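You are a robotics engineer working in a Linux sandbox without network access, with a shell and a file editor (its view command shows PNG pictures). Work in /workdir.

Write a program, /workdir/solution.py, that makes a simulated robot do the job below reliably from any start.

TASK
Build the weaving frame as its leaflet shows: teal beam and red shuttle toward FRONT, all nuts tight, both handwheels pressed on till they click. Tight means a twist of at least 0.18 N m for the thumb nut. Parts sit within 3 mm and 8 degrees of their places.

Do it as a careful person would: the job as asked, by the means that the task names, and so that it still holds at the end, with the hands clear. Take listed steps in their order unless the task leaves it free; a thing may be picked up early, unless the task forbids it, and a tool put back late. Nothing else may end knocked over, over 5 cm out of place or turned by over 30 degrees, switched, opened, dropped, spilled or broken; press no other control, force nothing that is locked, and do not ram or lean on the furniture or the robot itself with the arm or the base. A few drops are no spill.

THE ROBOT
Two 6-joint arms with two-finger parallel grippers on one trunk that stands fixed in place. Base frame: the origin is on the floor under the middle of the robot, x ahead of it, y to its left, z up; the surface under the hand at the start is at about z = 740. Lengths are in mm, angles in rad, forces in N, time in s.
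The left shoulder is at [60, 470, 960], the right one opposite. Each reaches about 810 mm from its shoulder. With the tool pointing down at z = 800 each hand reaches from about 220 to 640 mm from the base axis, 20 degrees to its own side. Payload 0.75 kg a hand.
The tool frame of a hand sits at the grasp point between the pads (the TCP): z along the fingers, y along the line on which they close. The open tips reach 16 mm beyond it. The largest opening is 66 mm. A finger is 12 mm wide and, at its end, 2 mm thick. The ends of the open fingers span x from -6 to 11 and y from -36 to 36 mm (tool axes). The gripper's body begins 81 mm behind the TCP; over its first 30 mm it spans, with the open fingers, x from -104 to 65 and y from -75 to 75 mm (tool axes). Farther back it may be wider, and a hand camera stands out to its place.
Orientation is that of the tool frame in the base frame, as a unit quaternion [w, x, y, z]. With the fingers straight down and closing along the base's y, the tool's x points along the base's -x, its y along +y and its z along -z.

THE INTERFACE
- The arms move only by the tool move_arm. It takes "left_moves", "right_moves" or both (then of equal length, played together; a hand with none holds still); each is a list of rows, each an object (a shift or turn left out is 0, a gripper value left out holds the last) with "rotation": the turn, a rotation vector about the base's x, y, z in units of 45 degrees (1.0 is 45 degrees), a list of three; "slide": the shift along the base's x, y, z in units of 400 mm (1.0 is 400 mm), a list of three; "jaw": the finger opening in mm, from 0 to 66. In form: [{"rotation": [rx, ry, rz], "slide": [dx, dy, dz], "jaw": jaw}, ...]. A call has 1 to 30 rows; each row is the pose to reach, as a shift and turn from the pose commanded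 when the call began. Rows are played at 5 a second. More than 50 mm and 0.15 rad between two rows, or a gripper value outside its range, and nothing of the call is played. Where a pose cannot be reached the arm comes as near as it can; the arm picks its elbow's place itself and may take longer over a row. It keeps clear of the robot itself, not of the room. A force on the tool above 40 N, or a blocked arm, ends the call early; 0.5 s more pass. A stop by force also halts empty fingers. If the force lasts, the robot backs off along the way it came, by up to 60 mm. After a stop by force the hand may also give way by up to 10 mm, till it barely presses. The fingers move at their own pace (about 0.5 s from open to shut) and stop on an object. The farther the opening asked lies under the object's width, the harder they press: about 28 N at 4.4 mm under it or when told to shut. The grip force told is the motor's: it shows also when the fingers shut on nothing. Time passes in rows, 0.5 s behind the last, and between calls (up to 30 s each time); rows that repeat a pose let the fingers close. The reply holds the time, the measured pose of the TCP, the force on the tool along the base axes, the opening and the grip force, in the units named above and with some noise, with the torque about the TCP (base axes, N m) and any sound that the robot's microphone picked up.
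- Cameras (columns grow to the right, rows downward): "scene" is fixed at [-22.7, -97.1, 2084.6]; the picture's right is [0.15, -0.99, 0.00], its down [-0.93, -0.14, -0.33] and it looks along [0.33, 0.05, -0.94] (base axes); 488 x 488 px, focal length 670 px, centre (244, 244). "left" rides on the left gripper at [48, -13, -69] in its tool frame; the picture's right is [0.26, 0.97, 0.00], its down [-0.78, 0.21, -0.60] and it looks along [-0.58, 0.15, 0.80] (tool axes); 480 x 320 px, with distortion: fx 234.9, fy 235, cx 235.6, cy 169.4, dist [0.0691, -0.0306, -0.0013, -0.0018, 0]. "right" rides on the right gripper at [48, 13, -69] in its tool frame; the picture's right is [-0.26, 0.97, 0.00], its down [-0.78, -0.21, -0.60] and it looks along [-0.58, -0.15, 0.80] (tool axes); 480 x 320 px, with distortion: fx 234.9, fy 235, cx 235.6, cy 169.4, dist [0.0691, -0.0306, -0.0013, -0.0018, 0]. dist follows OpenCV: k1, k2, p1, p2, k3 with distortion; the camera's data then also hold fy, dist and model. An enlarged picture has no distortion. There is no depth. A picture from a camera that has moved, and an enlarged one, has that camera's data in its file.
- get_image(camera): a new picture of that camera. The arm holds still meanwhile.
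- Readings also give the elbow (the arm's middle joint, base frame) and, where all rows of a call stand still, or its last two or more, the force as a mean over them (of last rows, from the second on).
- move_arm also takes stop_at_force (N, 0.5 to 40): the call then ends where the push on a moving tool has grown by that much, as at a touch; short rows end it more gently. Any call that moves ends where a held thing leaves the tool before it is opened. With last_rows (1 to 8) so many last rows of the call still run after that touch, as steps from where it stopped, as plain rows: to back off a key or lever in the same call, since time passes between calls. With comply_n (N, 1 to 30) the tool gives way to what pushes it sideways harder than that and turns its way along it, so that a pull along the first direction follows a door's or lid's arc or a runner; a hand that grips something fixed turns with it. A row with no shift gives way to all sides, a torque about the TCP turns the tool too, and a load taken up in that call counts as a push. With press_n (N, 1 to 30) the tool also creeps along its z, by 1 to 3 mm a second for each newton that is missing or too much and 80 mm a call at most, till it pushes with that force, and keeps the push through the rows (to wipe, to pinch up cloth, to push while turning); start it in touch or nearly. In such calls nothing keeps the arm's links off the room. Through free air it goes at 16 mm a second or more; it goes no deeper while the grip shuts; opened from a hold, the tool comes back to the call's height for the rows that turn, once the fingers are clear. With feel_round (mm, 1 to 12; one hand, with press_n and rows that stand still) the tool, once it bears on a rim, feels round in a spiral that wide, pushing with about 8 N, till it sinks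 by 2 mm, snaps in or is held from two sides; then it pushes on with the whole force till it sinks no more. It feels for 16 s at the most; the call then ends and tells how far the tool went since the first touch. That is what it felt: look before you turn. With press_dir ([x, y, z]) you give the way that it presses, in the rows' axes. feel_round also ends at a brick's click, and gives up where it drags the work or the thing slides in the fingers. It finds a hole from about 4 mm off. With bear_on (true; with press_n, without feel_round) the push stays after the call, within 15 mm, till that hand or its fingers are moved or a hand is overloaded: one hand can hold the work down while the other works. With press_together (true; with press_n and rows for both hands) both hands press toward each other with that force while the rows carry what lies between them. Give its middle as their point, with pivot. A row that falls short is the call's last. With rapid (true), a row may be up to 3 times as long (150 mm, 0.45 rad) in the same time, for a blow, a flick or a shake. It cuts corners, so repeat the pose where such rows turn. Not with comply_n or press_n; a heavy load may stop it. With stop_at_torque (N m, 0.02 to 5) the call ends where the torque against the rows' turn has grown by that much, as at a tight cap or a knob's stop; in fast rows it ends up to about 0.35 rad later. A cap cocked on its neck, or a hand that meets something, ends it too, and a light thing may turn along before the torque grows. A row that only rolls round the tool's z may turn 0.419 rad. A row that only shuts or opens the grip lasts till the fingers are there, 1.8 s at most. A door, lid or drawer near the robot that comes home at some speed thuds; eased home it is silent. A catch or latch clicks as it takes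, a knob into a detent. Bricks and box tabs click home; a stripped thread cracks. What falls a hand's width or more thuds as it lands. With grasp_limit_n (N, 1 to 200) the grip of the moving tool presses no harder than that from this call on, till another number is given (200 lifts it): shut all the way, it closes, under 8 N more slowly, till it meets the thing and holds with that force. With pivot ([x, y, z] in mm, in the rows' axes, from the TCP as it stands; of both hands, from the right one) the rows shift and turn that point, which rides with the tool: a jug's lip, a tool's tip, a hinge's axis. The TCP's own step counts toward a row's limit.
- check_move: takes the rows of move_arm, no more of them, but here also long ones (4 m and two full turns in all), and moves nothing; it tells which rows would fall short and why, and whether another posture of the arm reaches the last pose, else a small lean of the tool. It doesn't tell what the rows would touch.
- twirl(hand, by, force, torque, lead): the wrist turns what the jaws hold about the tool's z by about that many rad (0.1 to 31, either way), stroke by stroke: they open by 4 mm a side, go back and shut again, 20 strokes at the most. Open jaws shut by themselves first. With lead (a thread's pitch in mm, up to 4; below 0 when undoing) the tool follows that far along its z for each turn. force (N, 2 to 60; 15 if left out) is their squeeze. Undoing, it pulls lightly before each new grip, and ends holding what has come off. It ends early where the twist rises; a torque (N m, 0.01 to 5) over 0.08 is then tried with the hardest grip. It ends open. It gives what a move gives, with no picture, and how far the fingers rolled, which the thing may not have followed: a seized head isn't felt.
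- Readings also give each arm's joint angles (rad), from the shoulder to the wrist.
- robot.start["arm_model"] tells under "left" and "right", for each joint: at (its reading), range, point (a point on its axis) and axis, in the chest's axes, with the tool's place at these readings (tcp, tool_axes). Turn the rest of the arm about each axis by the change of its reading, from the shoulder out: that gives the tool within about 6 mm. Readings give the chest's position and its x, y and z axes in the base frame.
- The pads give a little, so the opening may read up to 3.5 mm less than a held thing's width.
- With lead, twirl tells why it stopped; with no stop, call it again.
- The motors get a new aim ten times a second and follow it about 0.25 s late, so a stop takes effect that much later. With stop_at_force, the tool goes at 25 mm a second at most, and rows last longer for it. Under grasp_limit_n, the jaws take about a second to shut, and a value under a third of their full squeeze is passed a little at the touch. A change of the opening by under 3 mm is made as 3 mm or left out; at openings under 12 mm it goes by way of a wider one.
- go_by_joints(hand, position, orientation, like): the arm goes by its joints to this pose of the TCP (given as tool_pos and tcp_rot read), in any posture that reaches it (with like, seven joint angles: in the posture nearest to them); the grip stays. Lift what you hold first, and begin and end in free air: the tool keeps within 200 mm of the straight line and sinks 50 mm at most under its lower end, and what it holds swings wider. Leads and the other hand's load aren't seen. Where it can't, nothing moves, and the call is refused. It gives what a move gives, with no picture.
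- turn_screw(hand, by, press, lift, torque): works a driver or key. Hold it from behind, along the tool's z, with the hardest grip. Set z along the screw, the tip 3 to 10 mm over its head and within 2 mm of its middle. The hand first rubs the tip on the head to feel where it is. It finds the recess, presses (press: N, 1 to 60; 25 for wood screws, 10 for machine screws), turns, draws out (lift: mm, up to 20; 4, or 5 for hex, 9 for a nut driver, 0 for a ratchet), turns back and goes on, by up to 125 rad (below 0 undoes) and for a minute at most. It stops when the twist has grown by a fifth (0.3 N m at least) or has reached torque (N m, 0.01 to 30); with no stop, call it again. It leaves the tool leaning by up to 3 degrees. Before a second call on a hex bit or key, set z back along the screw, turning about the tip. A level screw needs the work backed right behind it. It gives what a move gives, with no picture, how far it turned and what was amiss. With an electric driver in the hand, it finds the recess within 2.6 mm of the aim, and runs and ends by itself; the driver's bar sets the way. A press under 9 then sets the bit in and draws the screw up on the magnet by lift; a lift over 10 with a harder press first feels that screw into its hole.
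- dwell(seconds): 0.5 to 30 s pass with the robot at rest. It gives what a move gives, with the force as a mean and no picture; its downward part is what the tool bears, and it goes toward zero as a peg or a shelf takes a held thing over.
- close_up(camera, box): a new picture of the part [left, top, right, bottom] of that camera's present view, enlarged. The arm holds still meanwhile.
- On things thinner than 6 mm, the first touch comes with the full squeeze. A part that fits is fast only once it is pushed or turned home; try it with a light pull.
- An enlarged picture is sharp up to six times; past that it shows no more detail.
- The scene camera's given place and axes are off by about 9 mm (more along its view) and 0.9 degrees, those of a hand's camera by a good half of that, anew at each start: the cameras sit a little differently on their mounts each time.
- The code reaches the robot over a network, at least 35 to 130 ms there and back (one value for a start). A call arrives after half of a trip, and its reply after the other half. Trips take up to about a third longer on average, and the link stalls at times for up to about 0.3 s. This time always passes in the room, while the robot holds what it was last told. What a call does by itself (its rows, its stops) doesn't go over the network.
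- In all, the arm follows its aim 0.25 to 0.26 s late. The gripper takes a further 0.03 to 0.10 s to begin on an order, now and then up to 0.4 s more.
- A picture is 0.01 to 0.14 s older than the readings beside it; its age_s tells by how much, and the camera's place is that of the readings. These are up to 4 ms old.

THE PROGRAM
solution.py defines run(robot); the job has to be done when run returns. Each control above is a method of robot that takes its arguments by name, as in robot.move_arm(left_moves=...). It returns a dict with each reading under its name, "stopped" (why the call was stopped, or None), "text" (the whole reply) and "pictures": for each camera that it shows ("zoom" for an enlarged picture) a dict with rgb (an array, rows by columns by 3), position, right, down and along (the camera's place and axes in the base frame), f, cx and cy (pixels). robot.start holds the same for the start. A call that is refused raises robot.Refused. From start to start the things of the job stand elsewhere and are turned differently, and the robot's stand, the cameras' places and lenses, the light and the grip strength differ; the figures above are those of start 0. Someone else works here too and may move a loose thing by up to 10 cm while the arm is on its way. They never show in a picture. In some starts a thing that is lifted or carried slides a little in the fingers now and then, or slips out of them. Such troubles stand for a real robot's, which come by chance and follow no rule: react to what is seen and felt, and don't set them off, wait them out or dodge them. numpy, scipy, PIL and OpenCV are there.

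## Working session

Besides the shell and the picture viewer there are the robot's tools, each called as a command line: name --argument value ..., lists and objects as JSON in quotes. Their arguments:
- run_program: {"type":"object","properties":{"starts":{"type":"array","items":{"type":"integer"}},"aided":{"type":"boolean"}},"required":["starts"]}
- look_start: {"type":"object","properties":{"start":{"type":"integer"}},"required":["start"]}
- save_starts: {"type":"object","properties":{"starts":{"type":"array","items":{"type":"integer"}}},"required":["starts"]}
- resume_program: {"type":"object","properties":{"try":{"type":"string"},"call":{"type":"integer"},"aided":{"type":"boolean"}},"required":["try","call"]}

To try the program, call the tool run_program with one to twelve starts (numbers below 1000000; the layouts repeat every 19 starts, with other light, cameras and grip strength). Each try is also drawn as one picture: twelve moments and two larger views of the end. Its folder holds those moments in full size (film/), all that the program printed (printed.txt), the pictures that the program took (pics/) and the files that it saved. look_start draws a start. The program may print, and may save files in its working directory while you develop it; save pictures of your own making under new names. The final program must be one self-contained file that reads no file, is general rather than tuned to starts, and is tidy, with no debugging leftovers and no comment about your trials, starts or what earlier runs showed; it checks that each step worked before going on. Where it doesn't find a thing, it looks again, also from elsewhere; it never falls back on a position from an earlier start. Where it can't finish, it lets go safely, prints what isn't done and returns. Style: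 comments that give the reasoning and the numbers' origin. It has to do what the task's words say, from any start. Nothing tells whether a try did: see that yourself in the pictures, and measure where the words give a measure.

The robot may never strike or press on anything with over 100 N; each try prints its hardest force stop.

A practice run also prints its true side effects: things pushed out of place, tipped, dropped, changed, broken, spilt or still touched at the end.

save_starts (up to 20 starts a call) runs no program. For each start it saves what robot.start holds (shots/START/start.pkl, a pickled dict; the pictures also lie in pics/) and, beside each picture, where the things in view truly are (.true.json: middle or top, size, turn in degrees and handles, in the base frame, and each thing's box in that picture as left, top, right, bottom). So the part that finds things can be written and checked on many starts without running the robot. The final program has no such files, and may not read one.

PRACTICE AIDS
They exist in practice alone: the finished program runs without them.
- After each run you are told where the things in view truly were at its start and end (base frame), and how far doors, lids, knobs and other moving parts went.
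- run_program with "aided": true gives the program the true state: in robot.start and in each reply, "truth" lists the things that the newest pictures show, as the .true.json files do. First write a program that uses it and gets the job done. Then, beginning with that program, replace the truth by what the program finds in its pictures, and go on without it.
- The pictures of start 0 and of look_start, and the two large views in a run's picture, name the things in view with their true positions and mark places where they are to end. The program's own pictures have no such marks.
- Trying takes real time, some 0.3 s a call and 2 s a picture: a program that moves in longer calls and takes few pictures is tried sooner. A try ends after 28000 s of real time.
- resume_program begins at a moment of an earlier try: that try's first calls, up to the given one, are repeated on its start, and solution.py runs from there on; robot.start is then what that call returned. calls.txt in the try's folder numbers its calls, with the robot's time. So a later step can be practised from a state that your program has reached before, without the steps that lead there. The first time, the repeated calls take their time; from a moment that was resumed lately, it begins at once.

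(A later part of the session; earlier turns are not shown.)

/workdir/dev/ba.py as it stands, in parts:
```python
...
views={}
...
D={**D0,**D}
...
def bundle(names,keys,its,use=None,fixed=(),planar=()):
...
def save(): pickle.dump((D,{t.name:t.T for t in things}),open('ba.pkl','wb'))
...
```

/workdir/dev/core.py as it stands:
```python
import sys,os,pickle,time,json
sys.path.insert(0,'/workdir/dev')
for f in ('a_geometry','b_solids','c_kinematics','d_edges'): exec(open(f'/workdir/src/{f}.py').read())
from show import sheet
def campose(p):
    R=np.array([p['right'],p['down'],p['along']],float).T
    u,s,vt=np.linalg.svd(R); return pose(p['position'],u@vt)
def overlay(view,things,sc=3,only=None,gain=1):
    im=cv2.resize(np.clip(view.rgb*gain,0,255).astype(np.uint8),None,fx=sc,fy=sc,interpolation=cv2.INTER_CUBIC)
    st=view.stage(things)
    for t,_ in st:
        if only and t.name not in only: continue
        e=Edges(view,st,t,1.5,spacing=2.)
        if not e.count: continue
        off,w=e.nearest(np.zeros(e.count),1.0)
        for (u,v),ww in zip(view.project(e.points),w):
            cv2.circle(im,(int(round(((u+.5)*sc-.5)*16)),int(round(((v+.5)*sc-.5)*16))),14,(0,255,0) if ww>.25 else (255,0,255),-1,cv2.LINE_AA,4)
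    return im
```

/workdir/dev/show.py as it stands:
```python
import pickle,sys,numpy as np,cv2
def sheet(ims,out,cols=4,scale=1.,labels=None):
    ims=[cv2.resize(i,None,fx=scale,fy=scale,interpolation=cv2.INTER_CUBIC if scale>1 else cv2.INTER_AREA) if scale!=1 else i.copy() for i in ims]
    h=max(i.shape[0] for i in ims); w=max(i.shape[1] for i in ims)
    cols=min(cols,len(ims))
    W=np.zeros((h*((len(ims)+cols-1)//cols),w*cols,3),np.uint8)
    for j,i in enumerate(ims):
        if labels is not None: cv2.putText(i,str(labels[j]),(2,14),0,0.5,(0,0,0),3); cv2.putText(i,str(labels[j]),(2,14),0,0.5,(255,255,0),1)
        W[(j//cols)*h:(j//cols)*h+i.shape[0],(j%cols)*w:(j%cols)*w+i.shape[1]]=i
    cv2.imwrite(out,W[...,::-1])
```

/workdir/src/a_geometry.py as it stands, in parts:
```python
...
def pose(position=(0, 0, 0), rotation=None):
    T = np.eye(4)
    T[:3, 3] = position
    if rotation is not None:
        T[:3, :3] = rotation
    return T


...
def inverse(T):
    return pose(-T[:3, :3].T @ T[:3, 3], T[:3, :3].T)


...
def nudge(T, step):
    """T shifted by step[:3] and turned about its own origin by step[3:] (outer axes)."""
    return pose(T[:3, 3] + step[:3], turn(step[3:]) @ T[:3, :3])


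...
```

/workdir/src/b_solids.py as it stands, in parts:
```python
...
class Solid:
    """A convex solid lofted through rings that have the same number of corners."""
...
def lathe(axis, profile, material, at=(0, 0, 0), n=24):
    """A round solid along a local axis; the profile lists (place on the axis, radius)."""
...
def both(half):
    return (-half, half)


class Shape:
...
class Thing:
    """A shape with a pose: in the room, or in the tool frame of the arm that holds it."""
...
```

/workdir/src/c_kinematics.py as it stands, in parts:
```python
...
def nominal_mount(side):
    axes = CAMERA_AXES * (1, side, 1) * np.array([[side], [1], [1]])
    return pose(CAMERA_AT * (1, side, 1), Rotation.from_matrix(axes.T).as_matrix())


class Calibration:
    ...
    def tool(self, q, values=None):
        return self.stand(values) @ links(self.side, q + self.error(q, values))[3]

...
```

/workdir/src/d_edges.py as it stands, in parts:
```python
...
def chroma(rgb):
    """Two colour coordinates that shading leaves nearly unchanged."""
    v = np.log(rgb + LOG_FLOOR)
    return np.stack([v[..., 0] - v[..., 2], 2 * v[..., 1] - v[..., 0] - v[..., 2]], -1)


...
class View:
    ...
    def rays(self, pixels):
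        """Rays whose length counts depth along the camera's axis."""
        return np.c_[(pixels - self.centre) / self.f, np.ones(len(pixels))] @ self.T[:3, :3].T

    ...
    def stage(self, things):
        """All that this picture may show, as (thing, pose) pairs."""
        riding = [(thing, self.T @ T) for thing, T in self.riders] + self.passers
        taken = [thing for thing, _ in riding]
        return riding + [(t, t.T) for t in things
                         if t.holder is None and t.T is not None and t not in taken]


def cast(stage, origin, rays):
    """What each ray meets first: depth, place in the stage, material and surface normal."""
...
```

View /workdir/pics/a.png

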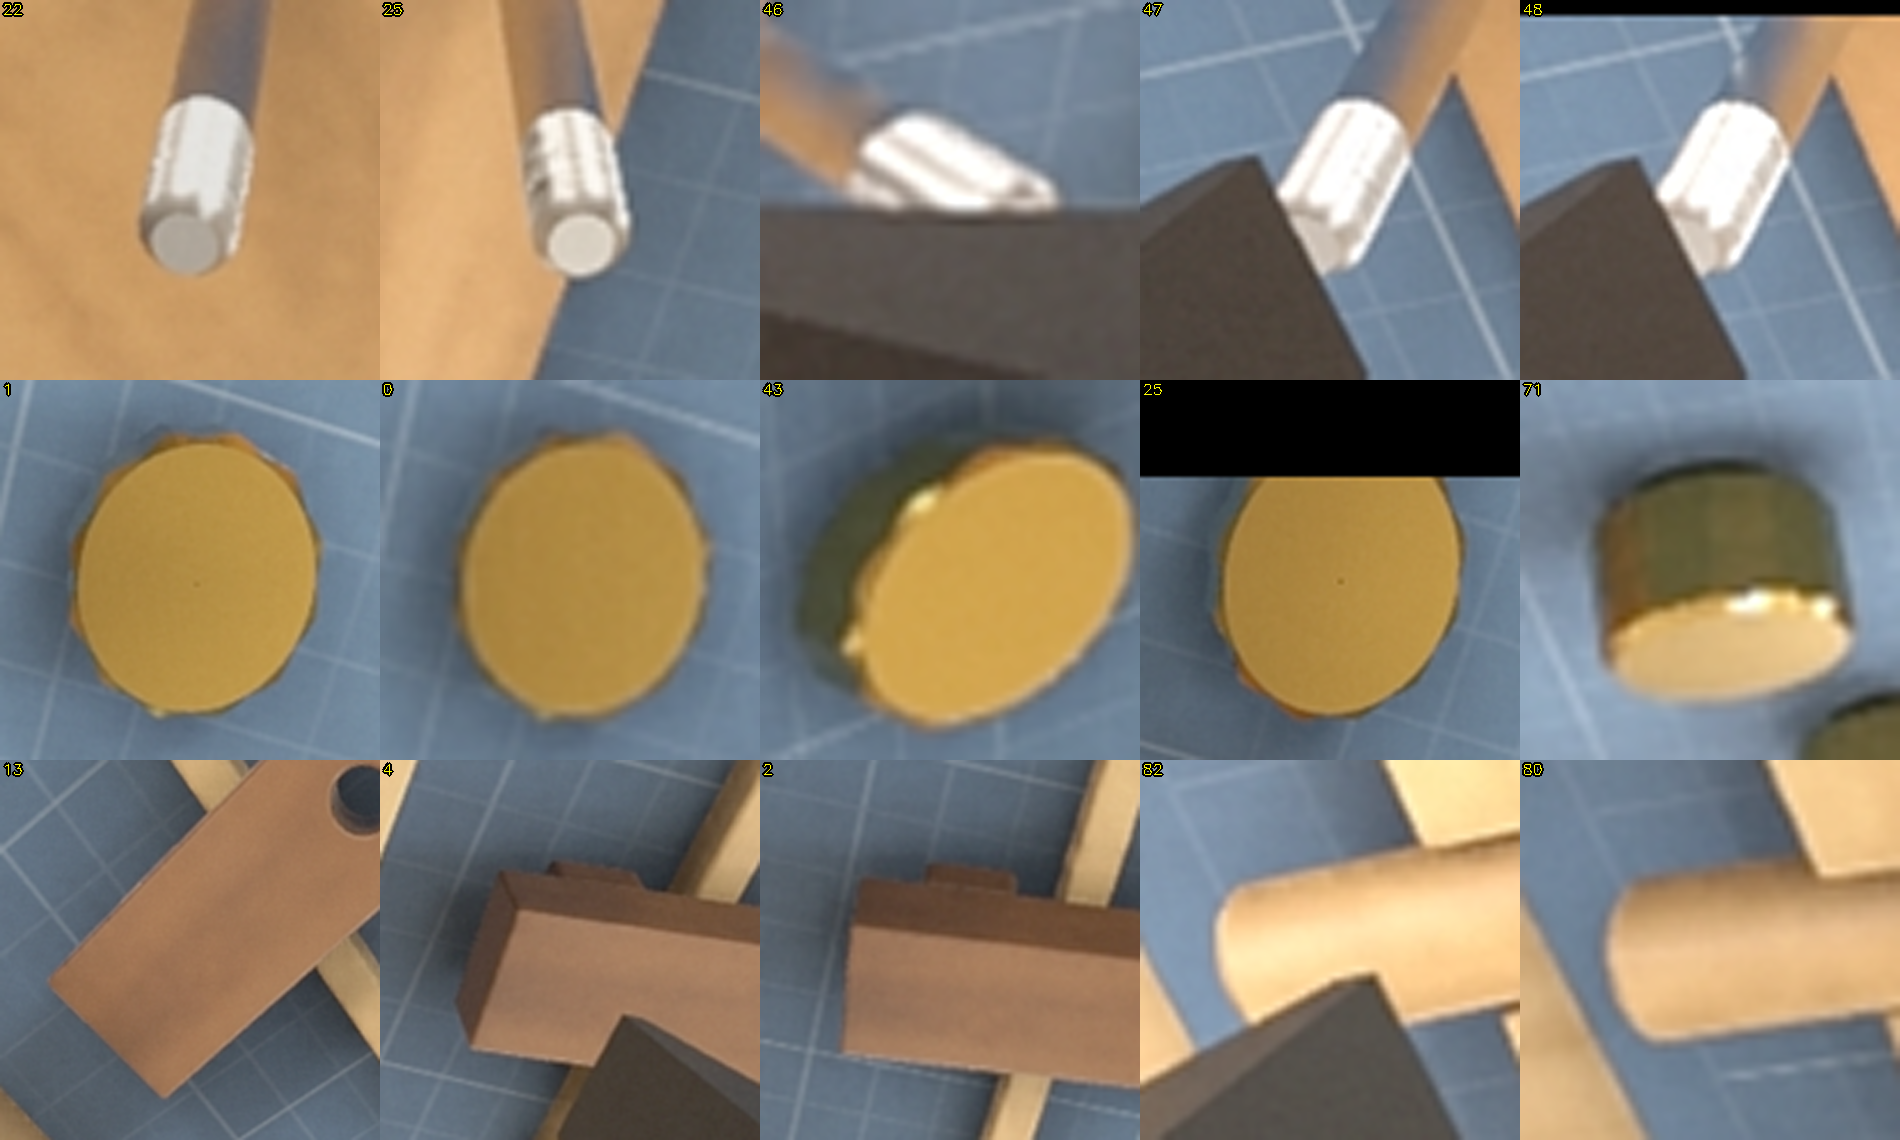

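```bash
cd /workdir/dev; cat > t9.py <<'EOF'
from ba import *
D.update(t_x0=23.5,t_x1=34.5,t_y=9)
bundle(['cap0','cap1'],['t_x0','t_x1','t_y','t_z','c_x0','c_x1','c_y','c_z'],[3,2,1,1])
save()
EOF
python t9.py
cat > ../src/b_things.py <<'EOF'

# The kit's sizes were measured in close pictures. The mat's frame has its origin in the
# middle of the mat's top, with x away from the robot; the base's x points away from FRONT.
TABLE_Z, MAT_HALF, GRID_HALF = -9.0, np.array([169.0, 359.2]), np.array([160, 350])
BOARD, SIDE_HEIGHT, CAP_HEIGHT, NUT_HEIGHT, STUD_TOP = 16.0, 45.0, 12.0, 17.0, 82.0
STUD_X, STUD_Y = 95.0, 70.0
BEAM_X, STICK_X = 66.0, 30.0
SLOTS = [(0.0, 4.5, 16.0), (STICK_X, 3.5, 33.0), (BEAM_X, 6.5, 25.0)]  # x, half width, floor


def base_shape():
    def ring(inset, z):
        return [(a * (115 - inset), b * (86 - inset), z)
                for a, b in ((-1, -1), (1, -1), (1, 1), (-1, 1))]

    solids = [Solid([ring(0, 0), ring(0, BOARD - 1.2), ring(0.3, BOARD - 0.5), ring(1, BOARD)],
                    "board"), box((-108.8, -95), both(25), (BOARD, BOARD + 0.1), "label")]
    for x, y in itertools.product(both(STUD_X), both(STUD_Y)):
        solids += [lathe(2, [(BOARD, 2.9), (69, 2.9)], "mirror", (x, y, 0), 12),
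                   lathe(2, [(69, 3), (STUD_TOP - 1, 3), (STUD_TOP, 2.1)], "steel", (x, y, 0), 12)]
    return Shape(solids)


def side_shape():
    limits = sorted([(x * s + w * t, floor if t < 0 else SIDE_HEIGHT)
                     for x, w, floor in SLOTS for s in {1, 1 - 2 * (x > 0)} for t in (-1, 1)])
    limits = [(-110, SIDE_HEIGHT)] + limits + [(110, 0)]
    solids = [box(both(110), both(10), (0, SLOTS[0][2]), "wood")]
    solids += [box((a, b), both(10), (SLOTS[0][2], top), "wood")
               for (a, top), (b, _) in zip(limits, limits[1:]) if top > SLOTS[0][2]]
    return Shape(solids + [bore(x, SIDE_HEIGHT) for x in both(STUD_X)])


def bore(x, height):
    """A hole shows as a dark disc on both faces."""
    return lathe(2, [(-0.03, 3.6), (height + 0.03, 3.6)], "hole", (x, 0, 0), 12)


def beam_shape(colour):
    return Shape([lathe(1, [(-50, 14.6), (50, 14.6)], colour),
                  lathe(1, [(-59, 14), (59, 14)], "wood"),
                  lathe(1, [(-93.5, 6), (81, 6)], "wood")])


def slat_shape(half, height, drop, material, *more):
    """The heddle and the sticks rest on their ends; the middle hangs between the sides."""
    return Shape([box(both(half), both(80), (0, height), material),
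                  box(both(half), both(59), (-drop, 0), material), *more])


def cradle_solids(x, y):
    return [box((x + a, x + b), (y + c, y + d), (0, 12), "wood") for a, b, c, d in (
        (-26, 26, 9, 15), (-26, 26, -15, -9), (20.6, 26, -9, 9), (-26, -20.6, -9, 9))]


def mat_shape():
    """The mat with the holders that are fixed on it."""
    solids = [box(both(MAT_HALF[0]), both(MAT_HALF[1]), (TABLE_Z, 0), "mat"),
              box((-65, 155), (277, 283), (0, 8), "wood"),
              box((-65, 155), (324, 338), (0, 8), "wood")]
    solids += cradle_solids(-134, -150) + cradle_solids(-134, -220)
    solids += [box((-92, 167), (y - 7, y + 7), (0, 24), "wood") for y in (-177, -315)]
    return Shape(solids)


SHAPES = {
    "base": base_shape(),
    "side": side_shape(),
    "teal beam": beam_shape("teal"),
    "cream beam": beam_shape("cream"),
    "cap": Shape([box((-13, 43), both(10), (0, CAP_HEIGHT), "walnut"),
                  box((23.5, 34.5), both(9), (-6, 0), "walnut"), bore(0, CAP_HEIGHT)]),
    "nut": Shape([lathe(2, [(0, 12.8), (16, 12.8)], "mirror"),
                  lathe(2, [(0.1, 12), (NUT_HEIGHT, 12)], "brass"),
                  lathe(2, [(-0.03, 3.2), (1, 3.2)], "hole", n=12)]),
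    "wheel": Shape([lathe(1, [(-8, 18.5), (-6.5, 19.9), (6.5, 19.9), (8, 18.5)], "black", n=32),
                    lathe(1, [(0, 6.5), (8.03, 6.5)], "hole"),
                    lathe(1, [(-8.1, 8), (0, 8)], "brass")]),
    "heddle": slat_shape(4, 77, 7, "wood", box(both(4.02), both(58), (8, 65), "mirror")),
    "shed stick": slat_shape(3, 23.5, 8, "walnut"),
    "shuttle": slat_shape(3, 23.5, 8, "wood", box(both(5.2), both(52.5), (-1, 18), "red")),
    "mat": mat_shape(),
    "table": Shape([box((-205, 420), (-420, 560), (-40, TABLE_Z), "table")]),
}

# The fingers, measured in the hands' own pictures: x along the tip, y outward from the
# gripping face, z along the tool. Their faces toe in by 0.1 rad, so they hold by the tips.
FINGER_TIP = 16.0
FINGER = [[(-1.56, 0, FINGER_TIP), (8.41, 0, FINGER_TIP), (8.41, 1.88, FINGER_TIP),
           (-1.56, 1.88, FINGER_TIP)],
          [(-17.85, 4.55, -30), (17.57, 4.55, -30), (17.57, 22.3, -30), (-17.85, 22.3, -30)]]
KNUCKLE = [FINGER[1], [(-25, 6, -45), (29.5, 6, -45), (29.5, 29, -45), (-25, 29, -45)],
           [(-25, 6, -56), (29.5, 6, -56), (29.5, 29, -56), (-25, 29, -56)]]


def fingers_shape(opening):
    return Shape([Solid((np.array(rings) + (0, opening / 2, 0)) * (1, side, 1), "finger")
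                  for rings in (FINGER, KNUCKLE) for side in (-1, 1)])
EOF
sed -i "s/'b_solids',/'b_solids','b_things',/" core.py
cat > t10.py <<'EOF'
from ba import *
np.set_printoptions(suppress=True,linewidth=200)
km={'teal':'teal beam','cream':'cream beam','stick':'shed stick'}
new=[Thing(t.name,SHAPES[km.get(kind[t.name],kind[t.name])],t.T) for t in things if kind[t.name] not in('cradle','rack','rails')]+[Thing('table',SHAPES['table'],pose())]
mo={'left':nudge(nominal_mount(1),np.array([-0.9,1.3,0.9,.0024,-.0111,-.0016])),'right':nudge(nominal_mount(-1),np.array([-4.9,-7.3,3.8,-.0076,-.0001,-.003]))}
acc={}
for i,v in views.items():
    v.riders=[(Thing('fingers',fingers_shape(66.1)),inverse(mo[v.cam]))]
    if v.f>300: continue
    u,w=np.meshgrid(np.arange(480.),np.arange(320.)); px=np.c_[u.ravel(),w.ravel()]
    de,wh,ma,no=cast(v.stage(new),v.T[:3,3],v.rays(px)); key=(ma*2+(no[:,2]>.7)).reshape(320,480).astype(np.float32)
    ok=(cv2.erode(key,np.ones((3,3)))==cv2.dilate(key,np.ones((3,3))))&(de.reshape(320,480)<330)
    for k in np.unique(key[ok]):
        m=ok&(key==k)
        if m.sum()>15: acc.setdefault(int(k),[]).append(v.rgb[m][::max(1,m.sum()//500)])
for k in sorted(acc):
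    a=np.concatenate(acc[k]); c=chroma(a)
    print(MATERIALS[k//2].ljust(7),'up' if k%2 else '  ',len(a),np.median(a,0).round(),np.median(c,0).round(2),np.percentile(c[:,0],[10,90]).round(2),np.percentile(c[:,1],[10,90]).round(2),np.percentile(a.mean(1),[10,90]).round(),CHROMAS[k//2].round(2))
EOF
python t10.py
```

```text
cap0 [-20.08 295.09   8.6 ] [-1.900e-01 -3.000e-02 -8.418e+01]
cap1 [130.96 322.02   8.26] [ -0.24  -0.18 -90.28]
t_x0=23.04(0.38) t_x1=34.97(0.39) t_y=9.32(0.33) t_z=-6.52(0.46) c_x0=-12.89(0.14) c_x1=42.72(0.14) c_y=9.97(0.05) c_z=11.37(0.13)
mat        116 [156. 128.  88.] [0.52 0.13] [0.32 0.58] [0.05 0.17] [117. 134.] [-0.43  0.  ]
mat     up 14132 [ 79. 100. 126.] [-0.42  0.  ] [-0.48 -0.31] [-0.03  0.03] [ 57. 129.] [-0.43  0.  ]
wood       13972 [125.  99.  71.] [0.5  0.12] [0.36 0.62] [0.04 0.17] [ 65. 148.] [0.59 0.19]
wood    up 15328 [210. 181. 133.] [0.43 0.14] [0.34 0.5 ] [0.11 0.18] [139. 198.] [0.59 0.19]
board      10632 [97. 75. 56.] [0.52 0.05] [-0.19  0.66] [-0.06  0.2 ] [60. 98.] [0.8  0.18]
board   up 8270 [204. 161. 111.] [0.57 0.11] [0.44 0.66] [0.06 0.15] [134. 190.] [0.8  0.18]
walnut     9802 [85. 59. 42.] [ 0.57 -0.06] [0.34 0.7 ] [-0.12  0.  ] [48. 81.] [ 0.72 -0.05]
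walnut  up 13334 [152. 113.  86.] [ 0.51 -0.03] [0.37 0.59] [-0.06 -0.  ] [102. 135.] [ 0.72 -0.05]
brass      1022 [106.  74.  32.] [0.99 0.35] [0.81 1.06] [0.26 0.42] [64. 80.] [1.31 0.78]
brass   up 3899 [175. 139.  60.] [0.98 0.49] [0.7  1.04] [0.42 0.52] [102. 167.] [1.31 0.78]
teal       9229 [ 51. 114. 116.] [-0.7   0.66] [-0.82 -0.49] [0.44 0.79] [ 50. 123.] [-0.84  0.96]
teal    up 7562 [ 73. 158. 161.] [-0.72  0.68] [-0.83 -0.54] [0.51 0.78] [108. 152.] [-0.84  0.96]
cream      6503 [204. 201. 185.] [0.08 0.07] [0.02 0.15] [0.05 0.11] [126. 233.] [0.2  0.07]
cream   up 5708 [231. 242. 225.] [0.04 0.09] [-0.1   0.11] [0.05 0.13] [200. 248.] [0.2  0.07]
red        7708 [121.  52.  54.] [ 0.65 -0.71] [0.5  0.83] [-0.9  -0.56] [ 50. 100.] [ 1.08 -1.23]
red     up 1409 [147.  50.  53.] [ 0.91 -0.96] [0.8  0.98] [-1.09 -0.76] [ 62. 112.] [ 1.08 -1.23]
black      6449 [51. 48. 47.] [ 0.08 -0.01] [-0.    0.22] [-0.06  0.03] [36. 64.] [ 0.04 -0.04]
black   up 5666 [77. 78. 78.] [-0. -0.] [-0.05  0.03] [-0.03  0.02] [62. 94.] [ 0.04 -0.04]
hole       511 [23. 22. 23.] [ 0.   -0.02] [-0.06  0.06] [-0.07  0.05] [10. 39.] [0.73 0.04]
hole    up 871 [46. 33. 21.] [0.68 0.12] [-0.05  1.04] [-0.12  0.25] [17. 66.] [0.73 0.04]
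steel      996 [203. 203. 206.] [-0.03 -0.  ] [-0.09  0.04] [-0.02  0.02] [148. 252.] [0.05 0.  ]
steel   up 51 [164. 160. 157.] [ 0.05 -0.02] [0.03 0.09] [-0.03 -0.  ] [138. 184.] [0.05 0.  ]
label   up 3293 [133. 169. 170.] [-0.23  0.22] [-0.49 -0.12] [0.07 0.5 ] [102. 239.] [-0.52  0.66]
mirror     9186 [148. 126. 110.] [0.09 0.03] [-0.07  0.5 ] [-0.03  0.23] [ 50. 225.] [0.41 0.01]
table      104 [170. 160. 144.] [0.14 0.06] [0.09 0.17] [0.04 0.07] [151. 209.] [0.49 0.16]
table   up 14232 [204. 177. 134.] [0.39 0.13] [0.18 0.54] [0.06 0.18] [115. 206.] [0.49 0.16]
finger     14112 [50. 48. 45.] [ 0.09 -0.01] [0.01 0.21] [-0.05  0.03] [34. 68.] [ 0.09 -0.02]
```

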